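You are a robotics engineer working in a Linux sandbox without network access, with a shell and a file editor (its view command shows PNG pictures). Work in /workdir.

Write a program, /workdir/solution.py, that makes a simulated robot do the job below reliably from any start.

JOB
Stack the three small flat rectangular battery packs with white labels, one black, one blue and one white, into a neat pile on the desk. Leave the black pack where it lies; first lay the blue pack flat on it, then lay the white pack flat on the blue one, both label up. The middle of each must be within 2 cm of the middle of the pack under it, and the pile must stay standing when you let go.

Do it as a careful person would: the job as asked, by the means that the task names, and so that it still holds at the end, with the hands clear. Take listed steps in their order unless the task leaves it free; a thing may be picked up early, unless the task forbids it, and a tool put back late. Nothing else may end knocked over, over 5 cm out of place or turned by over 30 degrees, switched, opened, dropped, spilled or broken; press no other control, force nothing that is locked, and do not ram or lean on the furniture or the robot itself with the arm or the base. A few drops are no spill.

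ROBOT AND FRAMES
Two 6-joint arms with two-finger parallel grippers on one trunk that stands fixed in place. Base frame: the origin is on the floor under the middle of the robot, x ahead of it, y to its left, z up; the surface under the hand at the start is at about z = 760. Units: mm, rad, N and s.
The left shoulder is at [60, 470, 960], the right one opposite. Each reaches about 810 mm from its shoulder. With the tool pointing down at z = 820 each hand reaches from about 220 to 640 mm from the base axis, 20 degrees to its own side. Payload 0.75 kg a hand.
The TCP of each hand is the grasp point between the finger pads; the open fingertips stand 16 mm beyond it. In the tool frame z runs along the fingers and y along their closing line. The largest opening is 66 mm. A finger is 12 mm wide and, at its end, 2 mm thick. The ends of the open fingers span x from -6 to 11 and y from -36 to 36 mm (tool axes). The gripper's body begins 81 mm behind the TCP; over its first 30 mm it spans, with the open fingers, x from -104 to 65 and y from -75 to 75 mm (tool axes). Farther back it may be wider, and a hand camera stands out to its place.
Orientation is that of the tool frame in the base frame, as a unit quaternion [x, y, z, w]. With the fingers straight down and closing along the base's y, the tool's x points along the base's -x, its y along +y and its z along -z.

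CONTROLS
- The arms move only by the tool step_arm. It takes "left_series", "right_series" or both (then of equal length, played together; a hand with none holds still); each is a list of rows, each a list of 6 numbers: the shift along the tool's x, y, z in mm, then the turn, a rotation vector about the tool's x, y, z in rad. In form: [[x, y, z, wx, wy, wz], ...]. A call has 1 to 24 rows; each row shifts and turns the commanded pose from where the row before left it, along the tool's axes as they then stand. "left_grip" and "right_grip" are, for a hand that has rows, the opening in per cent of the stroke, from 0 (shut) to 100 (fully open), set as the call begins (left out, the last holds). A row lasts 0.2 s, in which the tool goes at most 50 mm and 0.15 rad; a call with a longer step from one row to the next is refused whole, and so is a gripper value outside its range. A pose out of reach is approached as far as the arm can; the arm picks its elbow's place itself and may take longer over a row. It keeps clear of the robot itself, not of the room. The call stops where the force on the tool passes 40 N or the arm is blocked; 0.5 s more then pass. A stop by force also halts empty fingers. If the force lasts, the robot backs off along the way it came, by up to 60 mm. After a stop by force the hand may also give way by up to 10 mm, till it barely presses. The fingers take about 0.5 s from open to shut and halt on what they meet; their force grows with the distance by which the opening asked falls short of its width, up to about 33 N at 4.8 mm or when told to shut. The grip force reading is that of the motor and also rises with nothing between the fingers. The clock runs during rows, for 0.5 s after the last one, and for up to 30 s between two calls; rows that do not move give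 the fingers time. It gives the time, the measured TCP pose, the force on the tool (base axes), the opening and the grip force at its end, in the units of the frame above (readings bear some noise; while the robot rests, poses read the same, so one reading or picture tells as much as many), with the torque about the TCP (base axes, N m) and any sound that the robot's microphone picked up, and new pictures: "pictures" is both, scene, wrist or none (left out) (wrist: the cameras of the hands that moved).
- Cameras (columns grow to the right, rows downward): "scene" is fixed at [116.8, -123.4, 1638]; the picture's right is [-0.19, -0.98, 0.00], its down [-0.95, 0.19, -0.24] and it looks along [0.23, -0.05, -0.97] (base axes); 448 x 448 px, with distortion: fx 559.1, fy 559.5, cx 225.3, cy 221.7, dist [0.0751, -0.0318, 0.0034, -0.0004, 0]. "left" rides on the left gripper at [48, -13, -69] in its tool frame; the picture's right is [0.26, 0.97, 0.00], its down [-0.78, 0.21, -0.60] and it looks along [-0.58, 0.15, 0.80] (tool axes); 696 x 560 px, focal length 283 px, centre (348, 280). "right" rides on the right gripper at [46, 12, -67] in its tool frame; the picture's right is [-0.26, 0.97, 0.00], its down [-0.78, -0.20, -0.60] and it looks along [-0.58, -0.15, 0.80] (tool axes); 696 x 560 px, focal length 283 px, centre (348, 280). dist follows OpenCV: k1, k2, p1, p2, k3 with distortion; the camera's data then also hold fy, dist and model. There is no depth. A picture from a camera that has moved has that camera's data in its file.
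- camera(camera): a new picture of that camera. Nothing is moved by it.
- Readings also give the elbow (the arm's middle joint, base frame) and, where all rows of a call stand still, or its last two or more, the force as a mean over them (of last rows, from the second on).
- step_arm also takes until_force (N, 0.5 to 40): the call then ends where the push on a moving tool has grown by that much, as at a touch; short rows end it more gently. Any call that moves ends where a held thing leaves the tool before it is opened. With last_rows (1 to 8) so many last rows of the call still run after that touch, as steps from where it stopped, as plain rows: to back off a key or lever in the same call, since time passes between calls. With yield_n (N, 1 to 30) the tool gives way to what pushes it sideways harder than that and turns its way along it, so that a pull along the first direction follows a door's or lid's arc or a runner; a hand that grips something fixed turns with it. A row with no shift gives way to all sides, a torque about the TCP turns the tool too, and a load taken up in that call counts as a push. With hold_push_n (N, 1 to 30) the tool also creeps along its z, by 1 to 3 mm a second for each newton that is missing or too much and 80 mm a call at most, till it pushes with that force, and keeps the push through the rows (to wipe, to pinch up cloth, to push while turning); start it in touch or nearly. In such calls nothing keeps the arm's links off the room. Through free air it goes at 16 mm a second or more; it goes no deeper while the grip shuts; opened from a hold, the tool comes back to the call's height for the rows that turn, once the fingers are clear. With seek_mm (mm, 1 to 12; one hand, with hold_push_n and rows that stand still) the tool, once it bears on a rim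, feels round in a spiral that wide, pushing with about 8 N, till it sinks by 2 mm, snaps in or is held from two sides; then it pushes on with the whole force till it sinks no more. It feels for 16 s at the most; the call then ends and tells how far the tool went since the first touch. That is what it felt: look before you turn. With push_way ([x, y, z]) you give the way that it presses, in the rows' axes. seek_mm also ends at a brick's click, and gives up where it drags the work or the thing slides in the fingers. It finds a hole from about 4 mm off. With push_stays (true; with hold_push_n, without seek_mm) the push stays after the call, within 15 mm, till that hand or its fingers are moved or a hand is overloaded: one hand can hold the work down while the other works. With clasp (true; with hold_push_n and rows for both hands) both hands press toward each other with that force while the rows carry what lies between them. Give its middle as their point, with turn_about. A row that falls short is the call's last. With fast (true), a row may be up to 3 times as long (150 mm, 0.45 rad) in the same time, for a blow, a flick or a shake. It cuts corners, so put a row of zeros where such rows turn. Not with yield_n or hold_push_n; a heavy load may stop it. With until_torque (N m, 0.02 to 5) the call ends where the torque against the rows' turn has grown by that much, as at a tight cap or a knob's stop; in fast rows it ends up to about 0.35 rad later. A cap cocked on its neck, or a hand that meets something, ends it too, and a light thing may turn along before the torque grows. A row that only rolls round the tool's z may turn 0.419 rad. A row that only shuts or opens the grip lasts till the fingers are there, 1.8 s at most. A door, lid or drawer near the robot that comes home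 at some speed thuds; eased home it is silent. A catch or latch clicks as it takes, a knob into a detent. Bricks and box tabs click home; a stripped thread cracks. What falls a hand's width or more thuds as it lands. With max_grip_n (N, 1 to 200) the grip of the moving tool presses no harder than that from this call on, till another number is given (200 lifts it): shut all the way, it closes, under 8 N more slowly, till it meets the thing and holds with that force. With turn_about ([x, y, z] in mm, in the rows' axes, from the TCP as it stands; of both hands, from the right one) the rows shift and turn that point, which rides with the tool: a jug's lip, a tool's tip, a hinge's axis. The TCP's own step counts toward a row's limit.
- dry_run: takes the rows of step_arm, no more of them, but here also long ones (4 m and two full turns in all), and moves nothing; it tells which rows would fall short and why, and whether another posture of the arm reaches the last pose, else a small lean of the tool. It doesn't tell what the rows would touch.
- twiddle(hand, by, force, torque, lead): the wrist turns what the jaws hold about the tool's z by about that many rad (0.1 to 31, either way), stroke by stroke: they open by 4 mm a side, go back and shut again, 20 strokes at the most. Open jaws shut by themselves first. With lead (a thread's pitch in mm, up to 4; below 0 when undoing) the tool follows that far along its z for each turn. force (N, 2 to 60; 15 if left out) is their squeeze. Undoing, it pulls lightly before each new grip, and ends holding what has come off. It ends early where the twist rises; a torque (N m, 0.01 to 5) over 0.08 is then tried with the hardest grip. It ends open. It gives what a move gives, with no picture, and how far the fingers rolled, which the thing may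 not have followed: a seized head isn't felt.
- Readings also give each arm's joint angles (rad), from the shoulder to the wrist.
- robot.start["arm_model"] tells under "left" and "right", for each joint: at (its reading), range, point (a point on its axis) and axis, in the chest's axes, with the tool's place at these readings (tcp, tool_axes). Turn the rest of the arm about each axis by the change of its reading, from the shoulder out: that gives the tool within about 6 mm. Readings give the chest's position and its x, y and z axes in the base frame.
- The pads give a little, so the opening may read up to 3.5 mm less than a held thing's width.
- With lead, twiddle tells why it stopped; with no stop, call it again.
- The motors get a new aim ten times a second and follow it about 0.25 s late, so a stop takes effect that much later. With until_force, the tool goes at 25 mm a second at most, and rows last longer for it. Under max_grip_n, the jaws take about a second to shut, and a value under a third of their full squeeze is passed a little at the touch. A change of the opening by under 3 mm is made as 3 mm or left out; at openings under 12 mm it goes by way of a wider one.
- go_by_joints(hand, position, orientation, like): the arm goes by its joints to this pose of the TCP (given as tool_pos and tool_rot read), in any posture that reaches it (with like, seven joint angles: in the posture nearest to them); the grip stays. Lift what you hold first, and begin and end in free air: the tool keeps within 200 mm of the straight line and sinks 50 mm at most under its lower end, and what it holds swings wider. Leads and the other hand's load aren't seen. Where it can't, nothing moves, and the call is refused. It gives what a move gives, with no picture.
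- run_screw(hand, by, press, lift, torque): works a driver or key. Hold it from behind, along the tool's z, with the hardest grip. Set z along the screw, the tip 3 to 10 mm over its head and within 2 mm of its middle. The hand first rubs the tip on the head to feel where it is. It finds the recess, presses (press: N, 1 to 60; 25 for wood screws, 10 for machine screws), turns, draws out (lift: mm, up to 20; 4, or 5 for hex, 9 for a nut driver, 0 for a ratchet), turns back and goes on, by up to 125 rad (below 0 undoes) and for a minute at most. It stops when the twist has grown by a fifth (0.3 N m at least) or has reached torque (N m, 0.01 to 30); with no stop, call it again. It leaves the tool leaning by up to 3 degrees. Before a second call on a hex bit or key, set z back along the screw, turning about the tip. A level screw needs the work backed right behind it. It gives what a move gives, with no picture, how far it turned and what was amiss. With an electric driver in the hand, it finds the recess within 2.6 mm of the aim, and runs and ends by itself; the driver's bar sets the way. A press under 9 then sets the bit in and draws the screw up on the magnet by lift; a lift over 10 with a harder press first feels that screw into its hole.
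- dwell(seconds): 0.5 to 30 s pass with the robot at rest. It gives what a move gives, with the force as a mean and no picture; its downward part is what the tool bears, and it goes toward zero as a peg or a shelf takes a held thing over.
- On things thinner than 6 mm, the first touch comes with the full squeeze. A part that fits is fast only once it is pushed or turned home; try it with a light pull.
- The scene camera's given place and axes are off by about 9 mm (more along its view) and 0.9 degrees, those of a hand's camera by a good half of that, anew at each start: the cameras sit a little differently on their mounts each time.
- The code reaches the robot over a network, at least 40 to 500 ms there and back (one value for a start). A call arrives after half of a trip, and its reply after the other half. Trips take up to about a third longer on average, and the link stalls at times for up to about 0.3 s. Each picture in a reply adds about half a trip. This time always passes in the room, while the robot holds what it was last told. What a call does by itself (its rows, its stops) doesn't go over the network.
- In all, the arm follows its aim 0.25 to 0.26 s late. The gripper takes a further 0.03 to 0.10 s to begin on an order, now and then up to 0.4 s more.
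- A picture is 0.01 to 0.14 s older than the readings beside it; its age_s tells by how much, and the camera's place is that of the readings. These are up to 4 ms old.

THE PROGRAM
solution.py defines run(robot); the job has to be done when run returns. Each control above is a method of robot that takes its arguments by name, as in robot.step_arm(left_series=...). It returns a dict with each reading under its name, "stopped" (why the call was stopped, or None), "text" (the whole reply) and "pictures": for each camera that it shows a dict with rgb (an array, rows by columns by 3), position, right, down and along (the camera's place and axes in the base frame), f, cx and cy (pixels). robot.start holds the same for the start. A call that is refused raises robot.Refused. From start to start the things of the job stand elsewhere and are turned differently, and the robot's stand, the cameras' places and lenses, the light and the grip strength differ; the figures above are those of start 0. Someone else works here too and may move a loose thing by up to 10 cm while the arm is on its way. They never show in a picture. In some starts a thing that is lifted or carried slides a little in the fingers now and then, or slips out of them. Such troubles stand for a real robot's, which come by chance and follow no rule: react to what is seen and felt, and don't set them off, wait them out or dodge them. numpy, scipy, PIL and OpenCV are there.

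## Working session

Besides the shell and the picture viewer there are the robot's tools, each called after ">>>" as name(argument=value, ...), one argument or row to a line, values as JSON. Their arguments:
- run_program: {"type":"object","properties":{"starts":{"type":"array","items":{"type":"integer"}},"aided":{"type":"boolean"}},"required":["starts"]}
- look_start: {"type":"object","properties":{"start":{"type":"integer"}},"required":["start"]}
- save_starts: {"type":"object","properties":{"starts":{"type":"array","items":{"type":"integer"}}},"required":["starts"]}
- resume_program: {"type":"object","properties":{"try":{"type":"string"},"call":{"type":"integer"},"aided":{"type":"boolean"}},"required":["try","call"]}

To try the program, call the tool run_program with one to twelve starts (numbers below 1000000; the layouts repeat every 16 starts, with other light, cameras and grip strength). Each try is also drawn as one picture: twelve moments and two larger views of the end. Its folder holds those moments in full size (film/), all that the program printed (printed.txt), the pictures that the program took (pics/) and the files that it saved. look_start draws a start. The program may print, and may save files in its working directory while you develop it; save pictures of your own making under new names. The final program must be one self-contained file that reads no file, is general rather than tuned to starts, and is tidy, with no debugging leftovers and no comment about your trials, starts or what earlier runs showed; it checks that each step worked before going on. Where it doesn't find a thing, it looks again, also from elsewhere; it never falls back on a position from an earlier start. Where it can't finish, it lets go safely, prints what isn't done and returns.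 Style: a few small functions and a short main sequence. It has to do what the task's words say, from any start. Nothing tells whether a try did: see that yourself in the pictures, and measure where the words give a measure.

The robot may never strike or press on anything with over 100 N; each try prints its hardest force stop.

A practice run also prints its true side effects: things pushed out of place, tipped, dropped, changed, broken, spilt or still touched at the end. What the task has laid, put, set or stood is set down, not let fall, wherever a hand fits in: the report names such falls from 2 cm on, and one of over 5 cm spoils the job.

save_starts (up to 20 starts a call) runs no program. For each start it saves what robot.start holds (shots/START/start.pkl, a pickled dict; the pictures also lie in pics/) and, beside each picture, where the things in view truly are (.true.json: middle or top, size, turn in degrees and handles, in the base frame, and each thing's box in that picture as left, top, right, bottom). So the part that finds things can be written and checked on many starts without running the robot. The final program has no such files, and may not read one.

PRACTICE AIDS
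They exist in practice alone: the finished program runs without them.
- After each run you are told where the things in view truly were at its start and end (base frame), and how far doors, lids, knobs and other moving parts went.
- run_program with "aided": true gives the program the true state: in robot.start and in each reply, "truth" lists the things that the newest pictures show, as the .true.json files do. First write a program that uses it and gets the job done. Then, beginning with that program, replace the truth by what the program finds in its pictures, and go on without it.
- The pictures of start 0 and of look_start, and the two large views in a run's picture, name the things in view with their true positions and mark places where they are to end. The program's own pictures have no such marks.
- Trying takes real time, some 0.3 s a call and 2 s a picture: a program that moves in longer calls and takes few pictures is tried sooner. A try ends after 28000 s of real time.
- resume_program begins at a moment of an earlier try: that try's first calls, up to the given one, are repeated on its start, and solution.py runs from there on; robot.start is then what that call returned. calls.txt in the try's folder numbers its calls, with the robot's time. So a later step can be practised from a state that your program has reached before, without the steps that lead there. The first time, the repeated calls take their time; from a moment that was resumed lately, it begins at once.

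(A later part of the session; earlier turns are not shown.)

>>> run_program(
  starts=[100,101,102,103,104,105,106,107,108,109,110,111],
)

```text
start 100: the program ran to its end; ended at 398 s after 203 calls; force stops 0; side effects: none; picture: runs/022_start100/film.png
truly, at the start (base frame, mm): blue cell pack middle [383.0, 196.0, 765.0], turned -70.0 degrees; black cell pack middle [403.0, -116.0, 765.0], turned 147.0 degrees; white cell pack middle [314.0, -88.0, 765.0], turned -120.0 degrees; soldering iron cord middle [521.0, -168.0, 766.0]; soldering iron middle [555.0, -230.0, 798.0], turned 90.0 degrees; green thumbstick board middle [540.0, -45.0, 772.0], turned -85.0 degrees; silicone heat mat middle [538.0, -38.0, 761.0], turned -88.0 degrees; soldering iron stand middle [572.0, -230.0, 782.0], turned -90.0 degrees; soldering temperature dial middle [633.0, -100.0, 780.0], turned to 130.0 degrees (shut 0.0, open 250.0); soldering station switch middle [665.0, -115.0, 833.0], slid to 0.0 (shut 0.0, open 10.0); black precision screwdriver middle [547.0, 213.0, 769.0], turned 161.0 degrees; foam swab middle [562.0, 75.0, 763.0], turned -8.0 degrees; soldering station middle [700.0, -120.0, 795.0], turned -90.0 degrees; cleaning cloth middle [508.0, -402.0, 761.0], its own corners [[426.0, -323.0, 761.0], [429.0, -480.0, 761.0], [586.0, -480.0, 761.0], [583.0, -322.0, 761.0]], 100% lying open; used thumb cap middle [630.0, -330.0, 770.0], turned -90.0 degrees; grey-faced rumble motor middle [589.0, 268.0, 772.0], turned -86.0 degrees
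truly, at the end (base frame, mm): blue cell pack middle [404.0, -116.0, 775.0], turned 148.0 degrees; black cell pack middle [403.0, -116.0, 765.0], turned 147.0 degrees; white cell pack middle [405.0, -119.0, 785.0], turned 149.0 degrees; cleaning cloth middle [508.0, -402.0, 761.0], its own corners [[426.0, -323.0, 761.0], [429.0, -480.0, 761.0], [586.0, -480.0, 761.0], [583.0, -322.0, 761.0]], 100% lying open; screw dish middle [515.0, 535.0, 772.0], turned -90.0 degrees; soldering iron middle [555.0, -230.0, 798.0], turned 90.0 degrees; pouch battery middle [597.0, 295.0, 773.0], turned -62.0 degrees; used thumb cap middle [620.0, -375.0, 770.0], turned -90.0 degrees; grey-faced rumble motor middle [589.0, 268.0, 772.0], turned -86.0 degrees; silver-faced rumble motor middle [611.0, 318.0, 772.0], turned -94.0 degrees; black precision screwdriver middle [547.0, 213.0, 769.0], turned 161.0 degrees; work mat middle [603.0, 297.0, 761.0], turned -90.0 degrees; soldering iron cord middle [521.0, -168.0, 766.0]; soldering iron stand middle [572.0, -230.0, 782.0], turned -90.0 degrees; white direction pad middle [630.0, -435.0, 764.0], turned -70.0 degrees; used thumb cap middle [630.0, -330.0, 770.0], turned -90.0 degrees
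truly, parts that move: soldering temperature dial turns from 0 (shut) to 250 (open) degrees: 130 at the start, 130 to 130 on the way, 130 at the end; soldering station switch slides from 0 (shut) to 10 (open) mm: 0 at the start, 0 to 0 on the way, 0 at the end; right trigger turns from 0 (shut) to 18 (open) degrees: -0 at the start, -0 to -0 on the way, -0 at the end; inner thumbstick turns from 0 (shut) to 22 (open) degrees: 0 at the start, 0 to 0 on the way, 0 at the end; right bumper button slides from 0 (shut) to 1 (open) mm: -0 at the start, -0 to -0 on the way, -0 at the end; outer thumbstick turns from 0 (shut) to 22 (open) degrees: 0 at the start, 0 to 0 on the way, 0 at the end
398 Done: laying the blue pack on the black one.
398 Done: laying the white pack on the blue one.

start 101: the program ran to its end; ended at 311 s after 158 calls; force stops 0; side effects: none; picture: runs/022_start101/film.png
truly, at the start (base frame, mm): blue cell pack middle [354.0, 211.0, 765.0], turned -70.0 degrees; black cell pack middle [433.0, -14.0, 765.0], turned -172.0 degrees; white cell pack middle [370.0, -151.0, 765.0], turned -120.0 degrees; black precision screwdriver middle [597.0, 163.0, 769.0], turned 161.0 degrees; soldering iron cord middle [571.0, -218.0, 766.0]; soldering iron middle [605.0, -280.0, 798.0], turned 90.0 degrees; green thumbstick board middle [590.0, -95.0, 772.0], turned -85.0 degrees; silicone heat mat middle [588.0, -88.0, 761.0], turned -88.0 degrees; grey-faced rumble motor middle [639.0, 218.0, 772.0], turned -86.0 degrees; red battery lead middle [664.0, 212.0, 794.0]; pouch battery middle [647.0, 245.0, 773.0], turned -62.0 degrees; soldering iron stand middle [622.0, -280.0, 782.0], turned -90.0 degrees; work mat middle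 [653.0, 247.0, 761.0], turned -90.0 degrees; foam swab middle [612.0, 25.0, 763.0], turned -8.0 degrees; silver-faced rumble motor middle [661.0, 268.0, 772.0], turned -94.0 degrees; opened game controller middle [691.0, 229.0, 792.0], turned -107.0 degrees
truly, at the end (base frame, mm): blue cell pack middle [435.0, -14.0, 775.0], turned -171.0 degrees; black cell pack middle [433.0, -14.0, 765.0], turned -172.0 degrees; white cell pack middle [438.0, -17.0, 785.0], turned -170.0 degrees; cleaning cloth middle [558.0, -452.0, 761.0], its own corners [[476.0, -373.0, 761.0], [479.0, -530.0, 761.0], [636.0, -530.0, 761.0], [633.0, -372.0, 761.0]], 100% lying open; soldering iron middle [605.0, -280.0, 798.0], turned 90.0 degrees; soldering iron cord middle [571.0, -218.0, 766.0]; soldering iron stand middle [622.0, -280.0, 782.0], turned -90.0 degrees; used thumb cap middle [670.0, -425.0, 770.0], turned -90.0 degrees
truly, parts that move: soldering temperature dial turns from 0 (shut) to 250 (open) degrees: 130 at the start, 130 to 130 on the way, 130 at the end; soldering station switch slides from 0 (shut) to 10 (open) mm: 0 at the start, 0 to 0 on the way, 0 at the end; inner thumbstick turns from 0 (shut) to 22 (open) degrees: 0 at the start, 0 to 0 on the way, 0 at the end; right trigger turns from 0 (shut) to 18 (open) degrees: -0 at the start, -0 to -0 on the way, -0 at the end; outer thumbstick turns from 0 (shut) to 22 (open) degrees: 0 at the start, 0 to 0 on the way, 0 at the end; right bumper button slides from 0 (shut) to 1 (open) mm: -0 at the start, -0 to -0 on the way, -0 at the end; fume fan switch slides from 0 (shut) to 10 (open) mm: 0 at the start, 0 to 0 on the way, 0 at the end; fume fan rotor turns from 0 (shut) to 360 (open) degrees: -0 at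 the start, -0 to -0 on the way, -0 at the end
311 Done: laying the blue pack on the black one.
311 Done: laying the white pack on the blue one.

start 102: the program ran to its end; ended at 454 s after 242 calls; force stops 0; side effects: none; picture: runs/022_start102/film.png
truly, at the start (base frame, mm): blue cell pack middle [473.0, 119.0, 765.0], turned -70.0 degrees; black cell pack middle [463.0, 23.0, 765.0], turned 153.0 degrees; white cell pack middle [509.0, -158.0, 765.0], turned -120.0 degrees; soldering iron middle [655.0, -230.0, 798.0], turned 90.0 degrees; black precision screwdriver middle [647.0, 213.0, 769.0], turned 161.0 degrees; soldering iron cord middle [621.0, -168.0, 766.0]; soldering iron stand middle [672.0, -230.0, 782.0], turned -90.0 degrees; grey-faced rumble motor middle [689.0, 268.0, 772.0], turned -86.0 degrees; green thumbstick board middle [640.0, -45.0, 772.0], turned -85.0 degrees; silicone heat mat middle [638.0, -38.0, 761.0], turned -88.0 degrees; cleaning cloth middle [608.0, -402.0, 761.0], its own corners [[526.0, -323.0, 761.0], [529.0, -480.0, 761.0], [686.0, -480.0, 761.0], [683.0, -322.0, 761.0]], 100% lying open; pouch battery middle [697.0, 295.0, 773.0], turned -62.0 degrees; foam swab middle [662.0, 75.0, 763.0], turned -8.0 degrees; work mat middle [703.0, 297.0, 761.0], turned -90.0 degrees; silver-faced rumble motor middle [711.0, 318.0, 772.0], turned -94.0 degrees; opened game controller middle [741.0, 279.0, 792.0], turned -107.0 degrees
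truly, at the end (base frame, mm): blue cell pack middle [463.0, 22.0, 775.0], turned -27.0 degrees; black cell pack middle [463.0, 23.0, 765.0], turned 153.0 degrees; white cell pack middle [460.0, 18.0, 785.0], turned -27.0 degrees; cleaning cloth middle [608.0, -402.0, 761.0], its own corners [[526.0, -323.0, 761.0], [529.0, -480.0, 761.0], [686.0, -480.0, 761.0], [683.0, -322.0, 761.0]], 100% lying open; soldering iron middle [655.0, -230.0, 798.0], turned 90.0 degrees
truly, parts that move: soldering station switch slides from 0 (shut) to 10 (open) mm: 0 at the start, 0 to 0 on the way, 0 at the end; soldering temperature dial turns from 0 (shut) to 250 (open) degrees: 130 at the start, 130 to 130 on the way, 130 at the end; outer thumbstick turns from 0 (shut) to 22 (open) degrees: 0 at the start, 0 to 0 on the way, 0 at the end; right trigger turns from 0 (shut) to 18 (open) degrees: -0 at the start, -0 to -0 on the way, -0 at the end; right bumper button slides from 0 (shut) to 1 (open) mm: -0 at the start, -0 to -0 on the way, -0 at the end
454 Done: laying the blue pack on the black one.
454 Done: laying the white pack on the blue one.

start 103: the program ran to its end; ended at 339 s after 183 calls; force stops 0; side effects: none; picture: runs/022_start103/film.png
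truly, at the start (base frame, mm): blue cell pack middle [376.0, 79.0, 765.0], turned -70.0 degrees; black cell pack middle [422.0, -81.0, 765.0], turned 41.0 degrees; white cell pack middle [457.0, -165.0, 765.0], turned -120.0 degrees; black precision screwdriver middle [597.0, 63.0, 769.0], turned 161.0 degrees; grey-faced rumble motor middle [639.0, 118.0, 772.0], turned -86.0 degrees; red battery lead middle [664.0, 112.0, 794.0]; soldering iron cord middle [571.0, -318.0, 766.0]; pouch battery middle [647.0, 145.0, 773.0], turned -62.0 degrees; soldering iron middle [605.0, -380.0, 798.0], turned 90.0 degrees; work mat middle [653.0, 147.0, 761.0], turned -90.0 degrees; green thumbstick board middle [590.0, -195.0, 772.0], turned -85.0 degrees; silicone heat mat middle [588.0, -188.0, 761.0], turned -88.0 degrees; silver-faced rumble motor middle [661.0, 169.0, 772.0], turned -94.0 degrees; opened game controller middle [691.0, 129.0, 792.0], turned -107.0 degrees; foam swab middle [612.0, -75.0, 763.0], turned -8.0 degrees; right trigger middle [713.0, 73.0, 800.0], turned to -0.0 degrees (shut 0.0, open 18.0)
truly, at the end (base frame, mm): blue cell pack middle [420.0, -83.0, 775.0], turned 39.0 degrees; black cell pack middle [422.0, -81.0, 765.0], turned 41.0 degrees; white cell pack middle [420.0, -83.0, 785.0], turned -140.0 degrees; soldering iron middle [605.0, -380.0, 798.0], turned 90.0 degrees; cleaning cloth middle [558.0, -552.0, 761.0], its own corners [[476.0, -473.0, 761.0], [479.0, -630.0, 761.0], [636.0, -629.0, 761.0], [633.0, -472.0, 761.0]], 100% lying open; soldering iron cord middle [571.0, -318.0, 766.0]; soldering iron stand middle [623.0, -380.0, 782.0], turned -90.0 degrees; green thumbstick board middle [590.0, -195.0, 772.0], turned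 -85.0 degrees; silicone heat mat middle [588.0, -188.0, 761.0], turned -88.0 degrees
truly, parts that move: right trigger turns from 0 (shut) to 18 (open) degrees: -0 at the start, -0 to -0 on the way, -0 at the end; soldering temperature dial turns from 0 (shut) to 250 (open) degrees: 130 at the start, 130 to 130 on the way, 130 at the end; soldering station switch slides from 0 (shut) to 10 (open) mm: 0 at the start, 0 to 0 on the way, 0 at the end; inner thumbstick turns from 0 (shut) to 22 (open) degrees: 0 at the start, 0 to 0 on the way, 0 at the end; outer thumbstick turns from 0 (shut) to 22 (open) degrees: 0 at the start, 0 to 0 on the way, 0 at the end; right bumper button slides from 0 (shut) to 1 (open) mm: -0 at the start, -0 to -0 on the way, -0 at the end
339 Done: laying the blue pack on the black one.
339 Done: laying the white pack on the blue one.

start 104: the program ran to its end; ended at 345 s after 188 calls; force stops 0; side effects: none; picture: runs/022_start104/film.png
truly, at the start (base frame, mm): blue cell pack middle [356.0, 151.0, 765.0], turned -70.0 degrees; black cell pack middle [227.0, 63.0, 765.0], turned -29.0 degrees; white cell pack middle [421.0, -89.0, 765.0], turned -120.0 degrees; black precision screwdriver middle [547.0, 213.0, 769.0], turned 161.0 degrees; grey-faced rumble motor middle [589.0, 268.0, 772.0], turned -86.0 degrees; red battery lead middle [614.0, 262.0, 794.0]; soldering iron cord middle [521.0, -168.0, 766.0]; pouch battery middle [597.0, 295.0, 773.0], turned -62.0 degrees; soldering iron middle [555.0, -230.0, 798.0], turned 90.0 degrees; green thumbstick board middle [540.0, -45.0, 772.0], turned -85.0 degrees; silicone heat mat middle [538.0, -38.0, 761.0], turned -88.0 degrees; work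 mat middle [603.0, 297.0, 761.0], turned -90.0 degrees; silver-faced rumble motor middle [611.0, 318.0, 772.0], turned -94.0 degrees; opened game controller middle [641.0, 279.0, 792.0], turned -107.0 degrees; right trigger middle [663.0, 223.0, 800.0], turned to -0.0 degrees (shut 0.0, open 18.0); inner thumbstick middle [641.0, 298.0, 771.0], turned to 0.0 degrees (shut 0.0, open 22.0)
truly, at the end (base frame, mm): blue cell pack middle [228.0, 61.0, 775.0], turned -29.0 degrees; black cell pack middle [227.0, 63.0, 765.0], turned -29.0 degrees; white cell pack middle [230.0, 60.0, 785.0], turned 152.0 degrees; cleaning cloth middle [508.0, -402.0, 761.0], its own corners [[426.0, -323.0, 761.0], [429.0, -480.0, 761.0], [586.0, -480.0, 761.0], [583.0, -322.0, 761.0]], 100% lying open; soldering iron middle [555.0, -230.0, 798.0], turned 90.0 degrees; grey-faced rumble motor middle [589.0, 268.0, 772.0], turned -86.0 degrees; black precision screwdriver middle [547.0, 213.0, 769.0], turned 161.0 degrees; used thumb cap middle [620.0, -375.0, 770.0], turned -90.0 degrees; soldering iron cord middle [521.0, -168.0, 766.0]; work mat middle [603.0, 297.0, 761.0], turned -90.0 degrees; soldering iron stand middle [572.0, -230.0, 782.0], turned -90.0 degrees; white direction pad middle [630.0, -435.0, 764.0], turned -70.0 degrees; used thumb cap middle [630.0, -330.0, 770.0], turned -90.0 degrees; opened game controller middle [641.0, 279.0, 792.0], turned -107.0 degrees
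truly, parts that move: right trigger turns from 0 (shut) to 18 (open) degrees: -0 at the start, -0 to -0 on the way, -0 at the end; inner thumbstick turns from 0 (shut) to 22 (open) degrees: 0 at the start, 0 to 0 on the way, 0 at the end; soldering temperature dial turns from 0 (shut) to 250 (open) degrees: 130 at the start, 130 to 130 on the way, 130 at the end; soldering station switch slides from 0 (shut) to 10 (open) mm: 0 at the start, 0 to 0 on the way, 0 at the end; right bumper button slides from 0 (shut) to 1 (open) mm: -0 at the start, -0 to -0 on the way, -0 at the end; outer thumbstick turns from 0 (shut) to 22 (open) degrees: 0 at the start, 0 to 0 on the way, 0 at the end
345 Done: laying the blue pack on the black one.
345 Done: laying the white pack on the blue one.

start 105: the program ran to its end; ended at 288 s after 147 calls; force stops 0; side effects: none; picture: runs/022_start105/film.png
truly, at the start (base frame, mm): blue cell pack middle [487.0, 20.0, 765.0], turned -70.0 degrees; black cell pack middle [367.0, 15.0, 765.0], turned 137.0 degrees; white cell pack middle [408.0, -153.0, 765.0], turned -120.0 degrees; black precision screwdriver middle [647.0, 163.0, 769.0], turned 161.0 degrees; grey-faced rumble motor middle [689.0, 218.0, 772.0], turned -86.0 degrees; pouch battery middle [697.0, 245.0, 773.0], turned -62.0 degrees; work mat middle [703.0, 247.0, 761.0], turned -90.0 degrees; foam swab middle [662.0, 25.0, 763.0], turned -8.0 degrees; silver-faced rumble motor middle [711.0, 269.0, 772.0], turned -94.0 degrees; soldering iron cord middle [621.0, -218.0, 766.0]; soldering iron middle [655.0, -280.0, 798.0], turned 90.0 degrees; opened game controller middle [741.0, 229.0, 792.0], turned -107.0 degrees; green thumbstick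 board middle [640.0, -95.0, 772.0], turned -85.0 degrees; silicone heat mat middle [638.0, -88.0, 761.0], turned -88.0 degrees; right trigger middle [763.0, 173.0, 800.0], turned to -0.0 degrees (shut 0.0, open 18.0); inner thumbstick middle [741.0, 248.0, 771.0], turned to 0.0 degrees (shut 0.0, open 22.0)
truly, at the end (base frame, mm): blue cell pack middle [366.0, 15.0, 775.0], turned -43.0 degrees; black cell pack middle [367.0, 15.0, 765.0], turned 137.0 degrees; white cell pack middle [365.0, 14.0, 785.0], turned -43.0 degrees; cleaning cloth middle [608.0, -452.0, 761.0], its own corners [[526.0, -373.0, 761.0], [529.0, -530.0, 761.0], [686.0, -529.0, 761.0], [683.0, -372.0, 761.0]], 100% lying open; soldering iron middle [655.0, -280.0, 798.0], turned 90.0 degrees; soldering iron cord middle [621.0, -218.0, 766.0]
truly, parts that move: right trigger turns from 0 (shut) to 18 (open) degrees: -0 at the start, -0 to -0 on the way, -0 at the end; inner thumbstick turns from 0 (shut) to 22 (open) degrees: 0 at the start, 0 to 0 on the way, 0 at the end; soldering temperature dial turns from 0 (shut) to 250 (open) degrees: 130 at the start, 130 to 130 on the way, 130 at the end; soldering station switch slides from 0 (shut) to 10 (open) mm: 0 at the start, 0 to 0 on the way, 0 at the end; outer thumbstick turns from 0 (shut) to 22 (open) degrees: 0 at the start, 0 to 0 on the way, 0 at the end
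288 Done: laying the blue pack on the black one.
288 Done: laying the white pack on the blue one.

start 106: the program ran to its end; ended at 288 s after 150 calls; force stops 0; side effects: none; picture: runs/022_start106/film.png
truly, at the start (base frame, mm): blue cell pack middle [361.0, 224.0, 765.0], turned -70.0 degrees; black cell pack middle [433.0, 154.0, 765.0], turned 149.0 degrees; white cell pack middle [259.0, -59.0, 765.0], turned -120.0 degrees; black precision screwdriver middle [547.0, 313.0, 769.0], turned 161.0 degrees; grey-faced rumble motor middle [589.0, 368.0, 772.0], turned -86.0 degrees; soldering iron middle [555.0, -130.0, 798.0], turned 90.0 degrees; soldering iron cord middle [521.0, -68.0, 766.0]; red battery lead middle [614.0, 362.0, 794.0]; pouch battery middle [597.0, 395.0, 773.0], turned -62.0 degrees; silver-faced rumble motor middle [611.0, 419.0, 772.0], turned -94.0 degrees; work mat middle [603.0, 397.0, 761.0], turned -90.0 degrees; opened game controller middle [641.0, 379.0, 792.0], turned -107.0 degrees; green thumbstick board middle [540.0, 55.0, 772.0], turned -85.0 degrees; inner thumbstick middle [641.0, 398.0, 771.0], turned to 0.0 degrees (shut 0.0, open 22.0); silicone heat mat middle [538.0, 62.0, 761.0], turned -88.0 degrees; right trigger middle [663.0, 323.0, 800.0], turned to -0.0 degrees (shut 0.0, open 18.0)
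truly, at the end (base frame, mm): blue cell pack middle [435.0, 153.0, 775.0], turned 149.0 degrees; black cell pack middle [433.0, 154.0, 765.0], turned 149.0 degrees; white cell pack middle [436.0, 154.0, 785.0], turned 148.0 degrees; cleaning cloth middle [508.0, -302.0, 761.0], its own corners [[426.0, -223.0, 761.0], [429.0, -380.0, 761.0], [586.0, -379.0, 761.0], [583.0, -222.0, 761.0]], 100% lying open; black precision screwdriver middle [547.0, 313.0, 769.0], turned 161.0 degrees; grey-faced rumble motor middle [589.0, 368.0, 772.0], turned -86.0 degrees; pouch battery middle [597.0, 395.0, 773.0], turned -62.0 degrees; screw dish middle [515.0, 635.0, 772.0], turned -90.0 degrees; work mat middle [603.0, 397.0, 761.0], turned -90.0 degrees; silver-faced rumble motor middle [611.0, 419.0, 772.0], turned -94.0 degrees; opened game controller middle [641.0, 379.0, 792.0], turned -107.0 degrees; white direction pad middle [630.0, -335.0, 764.0], turned -70.0 degrees; used thumb cap middle [620.0, -275.0, 770.0], turned -90.0 degrees; soldering iron middle [555.0, -130.0, 798.0], turned 90.0 degrees; outer thumbstick middle [648.0, 344.0, 771.0], turned to 0.0 degrees (shut 0.0, open 22.0); measuring jug middle [575.0, -560.0, 672.0], turned -90.0 degrees
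truly, parts that move: inner thumbstick turns from 0 (shut) to 22 (open) degrees: 0 at the start, 0 to 0 on the way, 0 at the end; right trigger turns from 0 (shut) to 18 (open) degrees: -0 at the start, -0 to -0 on the way, -0 at the end; soldering temperature dial turns from 0 (shut) to 250 (open) degrees: 130 at the start, 130 to 130 on the way, 130 at the end; soldering station switch slides from 0 (shut) to 10 (open) mm: 0 at the start, 0 to 0 on the way, 0 at the end; right bumper button slides from 0 (shut) to 1 (open) mm: -0 at the start, -0 to -0 on the way, -0 at the end; outer thumbstick turns from 0 (shut) to 22 (open) degrees: 0 at the start, 0 to 0 on the way, 0 at the end
288 Done: laying the blue pack on the black one.
288 Done: laying the white pack on the blue one.

start 107: the program ran to its end; ended at 312 s after 149 calls; force stops 0; side effects: none; picture: runs/022_start107/film.png
truly, at the start (base frame, mm): blue cell pack middle [267.0, 174.0, 765.0], turned -70.0 degrees; black cell pack middle [338.0, 97.0, 765.0], turned -134.0 degrees; white cell pack middle [334.0, -127.0, 765.0], turned -120.0 degrees; soldering iron middle [605.0, -180.0, 798.0], turned 90.0 degrees; soldering iron cord middle [571.0, -118.0, 766.0]; black precision screwdriver middle [597.0, 263.0, 769.0], turned 161.0 degrees; green thumbstick board middle [590.0, 5.0, 772.0], turned -85.0 degrees; silicone heat mat middle [588.0, 12.0, 761.0], turned -88.0 degrees; soldering iron stand middle [623.0, -180.0, 782.0], turned -90.0 degrees; cleaning cloth middle [558.0, -352.0, 761.0], its own corners [[476.0, -273.0, 761.0], [479.0, -430.0, 761.0], [636.0, -429.0, 761.0], [633.0, -272.0, 761.0]], 100% lying open; grey-faced rumble motor middle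 [639.0, 318.0, 772.0], turned -86.0 degrees; foam swab middle [612.0, 125.0, 763.0], turned -8.0 degrees; pouch battery middle [647.0, 345.0, 773.0], turned -62.0 degrees; soldering temperature dial middle [683.0, -50.0, 780.0], turned to 130.0 degrees (shut 0.0, open 250.0); soldering station switch middle [715.0, -65.0, 833.0], slid to 0.0 (shut 0.0, open 10.0); work mat middle [653.0, 347.0, 761.0], turned -90.0 degrees
truly, at the end (base frame, mm): blue cell pack middle [337.0, 99.0, 775.0], turned -135.0 degrees; black cell pack middle [338.0, 97.0, 765.0], turned -134.0 degrees; white cell pack middle [337.0, 98.0, 785.0], turned -135.0 degrees; cleaning cloth middle [558.0, -352.0, 761.0], its own corners [[476.0, -273.0, 761.0], [479.0, -430.0, 761.0], [636.0, -429.0, 761.0], [633.0, -272.0, 761.0]], 100% lying open; screw dish middle [565.0, 585.0, 772.0], turned -90.0 degrees; black precision screwdriver middle [597.0, 263.0, 769.0], turned 161.0 degrees; grey-faced rumble motor middle [639.0, 318.0, 772.0], turned -86.0 degrees; soldering iron middle [605.0, -180.0, 798.0], turned 90.0 degrees; pouch battery middle [647.0, 345.0, 773.0], turned -62.0 degrees; silver-faced rumble motor middle [661.0, 369.0, 772.0], turned -94.0 degrees; work mat middle [653.0, 347.0, 761.0], turned -90.0 degrees
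truly, parts that move: soldering temperature dial turns from 0 (shut) to 250 (open) degrees: 130 at the start, 130 to 130 on the way, 130 at the end; soldering station switch slides from 0 (shut) to 10 (open) mm: 0 at the start, 0 to 0 on the way, 0 at the end; right trigger turns from 0 (shut) to 18 (open) degrees: -0 at the start, -0 to -0 on the way, -0 at the end; outer thumbstick turns from 0 (shut) to 22 (open) degrees: 0 at the start, 0 to 0 on the way, 0 at the end
311 Done: laying the blue pack on the black one.
311 Done: laying the white pack on the blue one.

start 108: the program ran to its end; ended at 375 s after 201 calls; force stops 0; side effects: none; picture: runs/022_start108/film.png
truly, at the start (base frame, mm): blue cell pack middle [373.0, 82.0, 765.0], turned -70.0 degrees; black cell pack middle [438.0, 150.0, 765.0], turned -176.0 degrees; white cell pack middle [397.0, -116.0, 765.0], turned -120.0 degrees; soldering iron middle [555.0, -130.0, 798.0], turned 90.0 degrees; soldering iron cord middle [521.0, -68.0, 766.0]; soldering iron stand middle [573.0, -130.0, 782.0], turned -90.0 degrees; green thumbstick board middle [540.0, 55.0, 772.0], turned -85.0 degrees; silicone heat mat middle [538.0, 62.0, 761.0], turned -88.0 degrees; black precision screwdriver middle [547.0, 313.0, 769.0], turned 161.0 degrees; cleaning cloth middle [508.0, -302.0, 761.0], its own corners [[426.0, -223.0, 761.0], [429.0, -380.0, 761.0], [586.0, -379.0, 761.0], [583.0, -222.0, 761.0]], 100% lying open; foam swab middle [562.0, 175.0, 763.0], turned -8.0 degrees; soldering station switch middle [665.0, -15.0, 833.0], slid to 0.0 (shut 0.0, open 10.0); soldering temperature dial middle [633.0, 0.0, 780.0], turned to 130.0 degrees (shut 0.0, open 250.0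); used thumb cap middle [630.0, -230.0, 770.0], turned -90.0 degrees; used thumb cap middle [620.0, -275.0, 770.0], turned -90.0 degrees; grey-faced rumble motor middle [589.0, 368.0, 772.0], turned -86.0 degrees
truly, at the end (base frame, mm): blue cell pack middle [437.0, 150.0, 775.0], turned -177.0 degrees; black cell pack middle [438.0, 150.0, 765.0], turned -176.0 degrees; white cell pack middle [437.0, 149.0, 785.0], turned -177.0 degrees; cleaning cloth middle [508.0, -302.0, 761.0], its own corners [[426.0, -223.0, 761.0], [429.0, -380.0, 761.0], [586.0, -379.0, 761.0], [583.0, -222.0, 761.0]], 100% lying open; black precision screwdriver middle [547.0, 313.0, 769.0], turned 161.0 degrees; grey-faced rumble motor middle [589.0, 368.0, 772.0], turned -86.0 degrees; right motor lead middle [601.0, 354.0, 792.0]; pouch battery middle [597.0, 395.0, 773.0], turned -62.0 degrees; red battery lead middle [614.0, 362.0, 794.0]; work mat middle [603.0, 397.0, 761.0], turned -90.0 degrees; left motor lead middle [621.0, 416.0, 789.0]; silver-faced rumble motor middle [611.0, 419.0, 772.0], turned -94.0 degrees; opened game controller middle [641.0, 379.0, 792.0], turned -107.0 degrees; inner thumbstick middle [641.0, 398.0, 771.0], turned to 0.0 degrees (shut 0.0, open 22.0); white direction pad middle [630.0, -335.0, 764.0], turned -70.0 degrees; soldering iron middle [555.0, -130.0, 798.0], turned 90.0 degrees
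truly, parts that move: soldering station switch slides from 0 (shut) to 10 (open) mm: 0 at the start, 0 to 0 on the way, 0 at the end; soldering temperature dial turns from 0 (shut) to 250 (open) degrees: 130 at the start, 130 to 130 on the way, 130 at the end; inner thumbstick turns from 0 (shut) to 22 (open) degrees: 0 at the start, 0 to 0 on the way, 0 at the end; right trigger turns from 0 (shut) to 18 (open) degrees: -0 at the start, -0 to -0 on the way, -0 at the end; outer thumbstick turns from 0 (shut) to 22 (open) degrees: 0 at the start, 0 to 0 on the way, 0 at the end; right bumper button slides from 0 (shut) to 1 (open) mm: -0 at the start, -0 to -0 on the way, -0 at the end; left trigger turns from 0 (shut) to 18 (open) degrees: -0 at the start, -0 to -0 on the way, -0 at the end
375 Done: laying the blue pack on the black one.
375 Done: laying the white pack on the blue one.

start 109: the program ran to its end; ended at 362 s after 204 calls; force stops 0; side effects: none; picture: runs/022_start109/film.png
truly, at the start (base frame, mm): blue cell pack middle [378.0, 309.0, 765.0], turned -70.0 degrees; black cell pack middle [332.0, 113.0, 765.0], turned -8.0 degrees; white cell pack middle [396.0, -136.0, 765.0], turned -120.0 degrees; black precision screwdriver middle [547.0, 313.0, 769.0], turned 161.0 degrees; soldering iron cord middle [521.0, -68.0, 766.0]; soldering iron middle [555.0, -130.0, 798.0], turned 90.0 degrees; grey-faced rumble motor middle [589.0, 368.0, 772.0], turned -86.0 degrees; red battery lead middle [614.0, 362.0, 794.0]; foam swab middle [563.0, 175.0, 763.0], turned -8.0 degrees; pouch battery middle [597.0, 395.0, 773.0], turned -62.0 degrees; green thumbstick board middle [540.0, 55.0, 772.0], turned -85.0 degrees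; silicone heat mat middle [538.0, 62.0, 761.0], turned -88.0 degrees; work mat middle [603.0, 397.0, 761.0], turned -90.0 degrees; right trigger middle [663.0, 323.0, 800.0], turned to -0.0 degrees (shut 0.0, open 18.0); silver-faced rumble motor middle [611.0, 418.0, 772.0], turned -94.0 degrees; opened game controller middle [641.0, 379.0, 792.0], turned -107.0 degrees
truly, at the end (base frame, mm): blue cell pack middle [333.0, 112.0, 775.0], turned -9.0 degrees; black cell pack middle [332.0, 113.0, 765.0], turned -8.0 degrees; white cell pack middle [332.0, 111.0, 785.0], turned -8.0 degrees; cleaning cloth middle [508.0, -302.0, 761.0], its own corners [[426.0, -223.0, 761.0], [429.0, -380.0, 761.0], [586.0, -380.0, 761.0], [583.0, -222.0, 761.0]], 100% lying open; black precision screwdriver middle [547.0, 313.0, 769.0], turned 161.0 degrees; grey-faced rumble motor middle [589.0, 368.0, 772.0], turned -86.0 degrees; right motor lead middle [601.0, 354.0, 792.0]; pouch battery middle [597.0, 395.0, 773.0], turned -62.0 degrees; screw dish middle [515.0, 635.0, 772.0], turned -90.0 degrees; red battery lead middle [614.0, 362.0, 794.0]; work mat middle [603.0, 397.0, 761.0], turned -90.0 degrees; silver-faced rumble motor middle [611.0, 418.0, 772.0], turned -94.0 degrees; opened game controller middle [641.0, 379.0, 792.0], turned -107.0 degrees; inner thumbstick middle [641.0, 398.0, 771.0], turned to 0.0 degrees (shut 0.0, open 22.0); white direction pad middle [630.0, -335.0, 764.0], turned -70.0 degrees; used thumb cap middle [620.0, -275.0, 770.0], turned -90.0 degrees
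truly, parts that move: right trigger turns from 0 (shut) to 18 (open) degrees: -0 at the start, -0 to -0 on the way, -0 at the end; soldering temperature dial turns from 0 (shut) to 250 (open) degrees: 130 at the start, 130 to 130 on the way, 130 at the end; inner thumbstick turns from 0 (shut) to 22 (open) degrees: 0 at the start, 0 to 0 on the way, 0 at the end; soldering station switch slides from 0 (shut) to 10 (open) mm: 0 at the start, 0 to 0 on the way, 0 at the end; right bumper button slides from 0 (shut) to 1 (open) mm: -0 at the start, -0 to -0 on the way, -0 at the end; outer thumbstick turns from 0 (shut) to 22 (open) degrees: 0 at the start, 0 to 0 on the way, 0 at the end
362 Done: laying the blue pack on the black one.
362 Done: laying the white pack on the blue one.

start 110: the program ran to its end; ended at 303 s after 148 calls; force stops 0; side effects: none; picture: runs/022_start110/film.png
truly, at the start (base frame, mm): blue cell pack middle [395.0, 189.0, 765.0], turned -70.0 degrees; black cell pack middle [419.0, -8.0, 765.0], turned -59.0 degrees; white cell pack middle [428.0, -98.0, 765.0], turned -120.0 degrees; black precision screwdriver middle [547.0, 213.0, 769.0], turned 161.0 degrees; grey-faced rumble motor middle [589.0, 268.0, 772.0], turned -86.0 degrees; red battery lead middle [614.0, 262.0, 794.0]; pouch battery middle [597.0, 295.0, 773.0], turned -62.0 degrees; work mat middle [603.0, 297.0, 761.0], turned -90.0 degrees; silver-faced rumble motor middle [611.0, 318.0, 772.0], turned -94.0 degrees; opened game controller middle [641.0, 279.0, 792.0], turned -107.0 degrees; right trigger middle [663.0, 223.0, 800.0], turned to -0.0 degrees (shut 0.0, open 18.0); soldering iron cord middle [521.0, -168.0, 766.0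]; inner thumbstick middle [641.0, 298.0, 771.0], turned to 0.0 degrees (shut 0.0, open 22.0); green thumbstick board middle [540.0, -45.0, 772.0], turned -85.0 degrees; silicone heat mat middle [538.0, -38.0, 761.0], turned -88.0 degrees; right bumper button middle [668.0, 228.0, 783.0], slid to -0.0 (shut 0.0, open 1.0)
truly, at the end (base frame, mm): blue cell pack middle [419.0, -10.0, 775.0], turned -60.0 degrees; black cell pack middle [419.0, -8.0, 765.0], turned -59.0 degrees; white cell pack middle [418.0, -8.0, 785.0], turned -60.0 degrees; cleaning cloth middle [508.0, -402.0, 761.0], its own corners [[426.0, -323.0, 761.0], [429.0, -480.0, 761.0], [586.0, -480.0, 761.0], [583.0, -322.0, 761.0]], 100% lying open; soldering iron middle [555.0, -230.0, 798.0], turned 90.0 degrees; used thumb cap middle [620.0, -375.0, 770.0], turned -90.0 degrees; black precision screwdriver middle [547.0, 213.0, 769.0], turned 161.0 degrees; work mat middle [603.0, 297.0, 761.0], turned -90.0 degrees; white direction pad middle [630.0, -435.0, 764.0], turned -70.0 degrees; soldering iron cord middle [521.0, -168.0, 766.0]; soldering iron stand middle [572.0, -230.0, 782.0], turned -90.0 degrees; used thumb cap middle [630.0, -330.0, 770.0], turned -90.0 degrees; opened game controller middle [641.0, 279.0, 792.0], turned -107.0 degrees
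truly, parts that move: right trigger turns from 0 (shut) to 18 (open) degrees: -0 at the start, -0 to -0 on the way, -0 at the end; inner thumbstick turns from 0 (shut) to 22 (open) degrees: 0 at the start, 0 to 0 on the way, 0 at the end; right bumper button slides from 0 (shut) to 1 (open) mm: -0 at the start, -0 to -0 on the way, -0 at the end; soldering temperature dial turns from 0 (shut) to 250 (open) degrees: 130 at the start, 130 to 130 on the way, 130 at the end; soldering station switch slides from 0 (shut) to 10 (open) mm: 0 at the start, 0 to 0 on the way, 0 at the end; outer thumbstick turns from 0 (shut) to 22 (open) degrees: 0 at the start, 0 to 0 on the way, 0 at the end
303 Done: laying the blue pack on the black one.
303 Done: laying the white pack on the blue one.

start 111: the program ran to its end; ended at 377 s after 190 calls; force stops 0; side effects: none; picture: runs/022_start111/film.png
truly, at the start (base frame, mm): blue cell pack middle [355.0, 105.0, 765.0], turned -70.0 degrees; black cell pack middle [333.0, -140.0, 765.0], turned -123.0 degrees; white cell pack middle [468.0, -136.0, 765.0], turned -120.0 degrees; soldering iron cord middle [621.0, -268.0, 766.0]; soldering iron middle [655.0, -330.0, 798.0], turned 90.0 degrees; green thumbstick board middle [640.0, -145.0, 772.0], turned -85.0 degrees; silicone heat mat middle [638.0, -138.0, 761.0], turned -88.0 degrees; soldering iron stand middle [673.0, -330.0, 782.0], turned -90.0 degrees; cleaning cloth middle [608.0, -502.0, 761.0], its own corners [[526.0, -423.0, 761.0], [529.0, -580.0, 761.0], [686.0, -579.0, 761.0], [683.0, -422.0, 761.0]], 100% lying open; black precision screwdriver middle [647.0, 113.0, 769.0], turned 161.0 degrees; soldering temperature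 dial middle [733.0, -200.0, 780.0], turned to 130.0 degrees (shut 0.0, open 250.0); soldering station switch middle [765.0, -215.0, 833.0], slid to 0.0 (shut 0.0, open 10.0); foam swab middle [662.0, -25.0, 763.0], turned -8.0 degrees; used thumb cap middle [730.0, -430.0, 770.0], turned -90.0 degrees; grey-faced rumble motor middle [689.0, 168.0, 772.0], turned -86.0 degrees; used thumb cap middle [720.0, -475.0, 770.0], turned -90.0 degrees
truly, at the end (base frame, mm): blue cell pack middle [334.0, -141.0, 775.0], turned -123.0 degrees; black cell pack middle [333.0, -140.0, 765.0], turned -123.0 degrees; white cell pack middle [336.0, -140.0, 785.0], turned -123.0 degrees; screw dish middle [615.0, 435.0, 772.0], turned -90.0 degrees; cleaning cloth middle [608.0, -502.0, 761.0], its own corners [[526.0, -423.0, 761.0], [529.0, -580.0, 761.0], [686.0, -579.0, 761.0], [683.0, -422.0, 761.0]], 100% lying open; soldering iron middle [655.0, -330.0, 798.0], turned 90.0 degrees; soldering iron cord middle [621.0, -268.0, 766.0]
truly, parts that move: soldering temperature dial turns from 0 (shut) to 250 (open) degrees: 130 at the start, 130 to 130 on the way, 130 at the end; soldering station switch slides from 0 (shut) to 10 (open) mm: 0 at the start, 0 to 0 on the way, 0 at the end; outer thumbstick turns from 0 (shut) to 22 (open) degrees: 0 at the start, 0 to 0 on the way, 0 at the end; inner thumbstick turns from 0 (shut) to 22 (open) degrees: 0 at the start, 0 to 0 on the way, 0 at the end; right trigger turns from 0 (shut) to 18 (open) degrees: -0 at the start, -0 to -0 on the way, -0 at the end
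377 Done: laying the blue pack on the black one.
377 Done: laying the white pack on the blue one.
```

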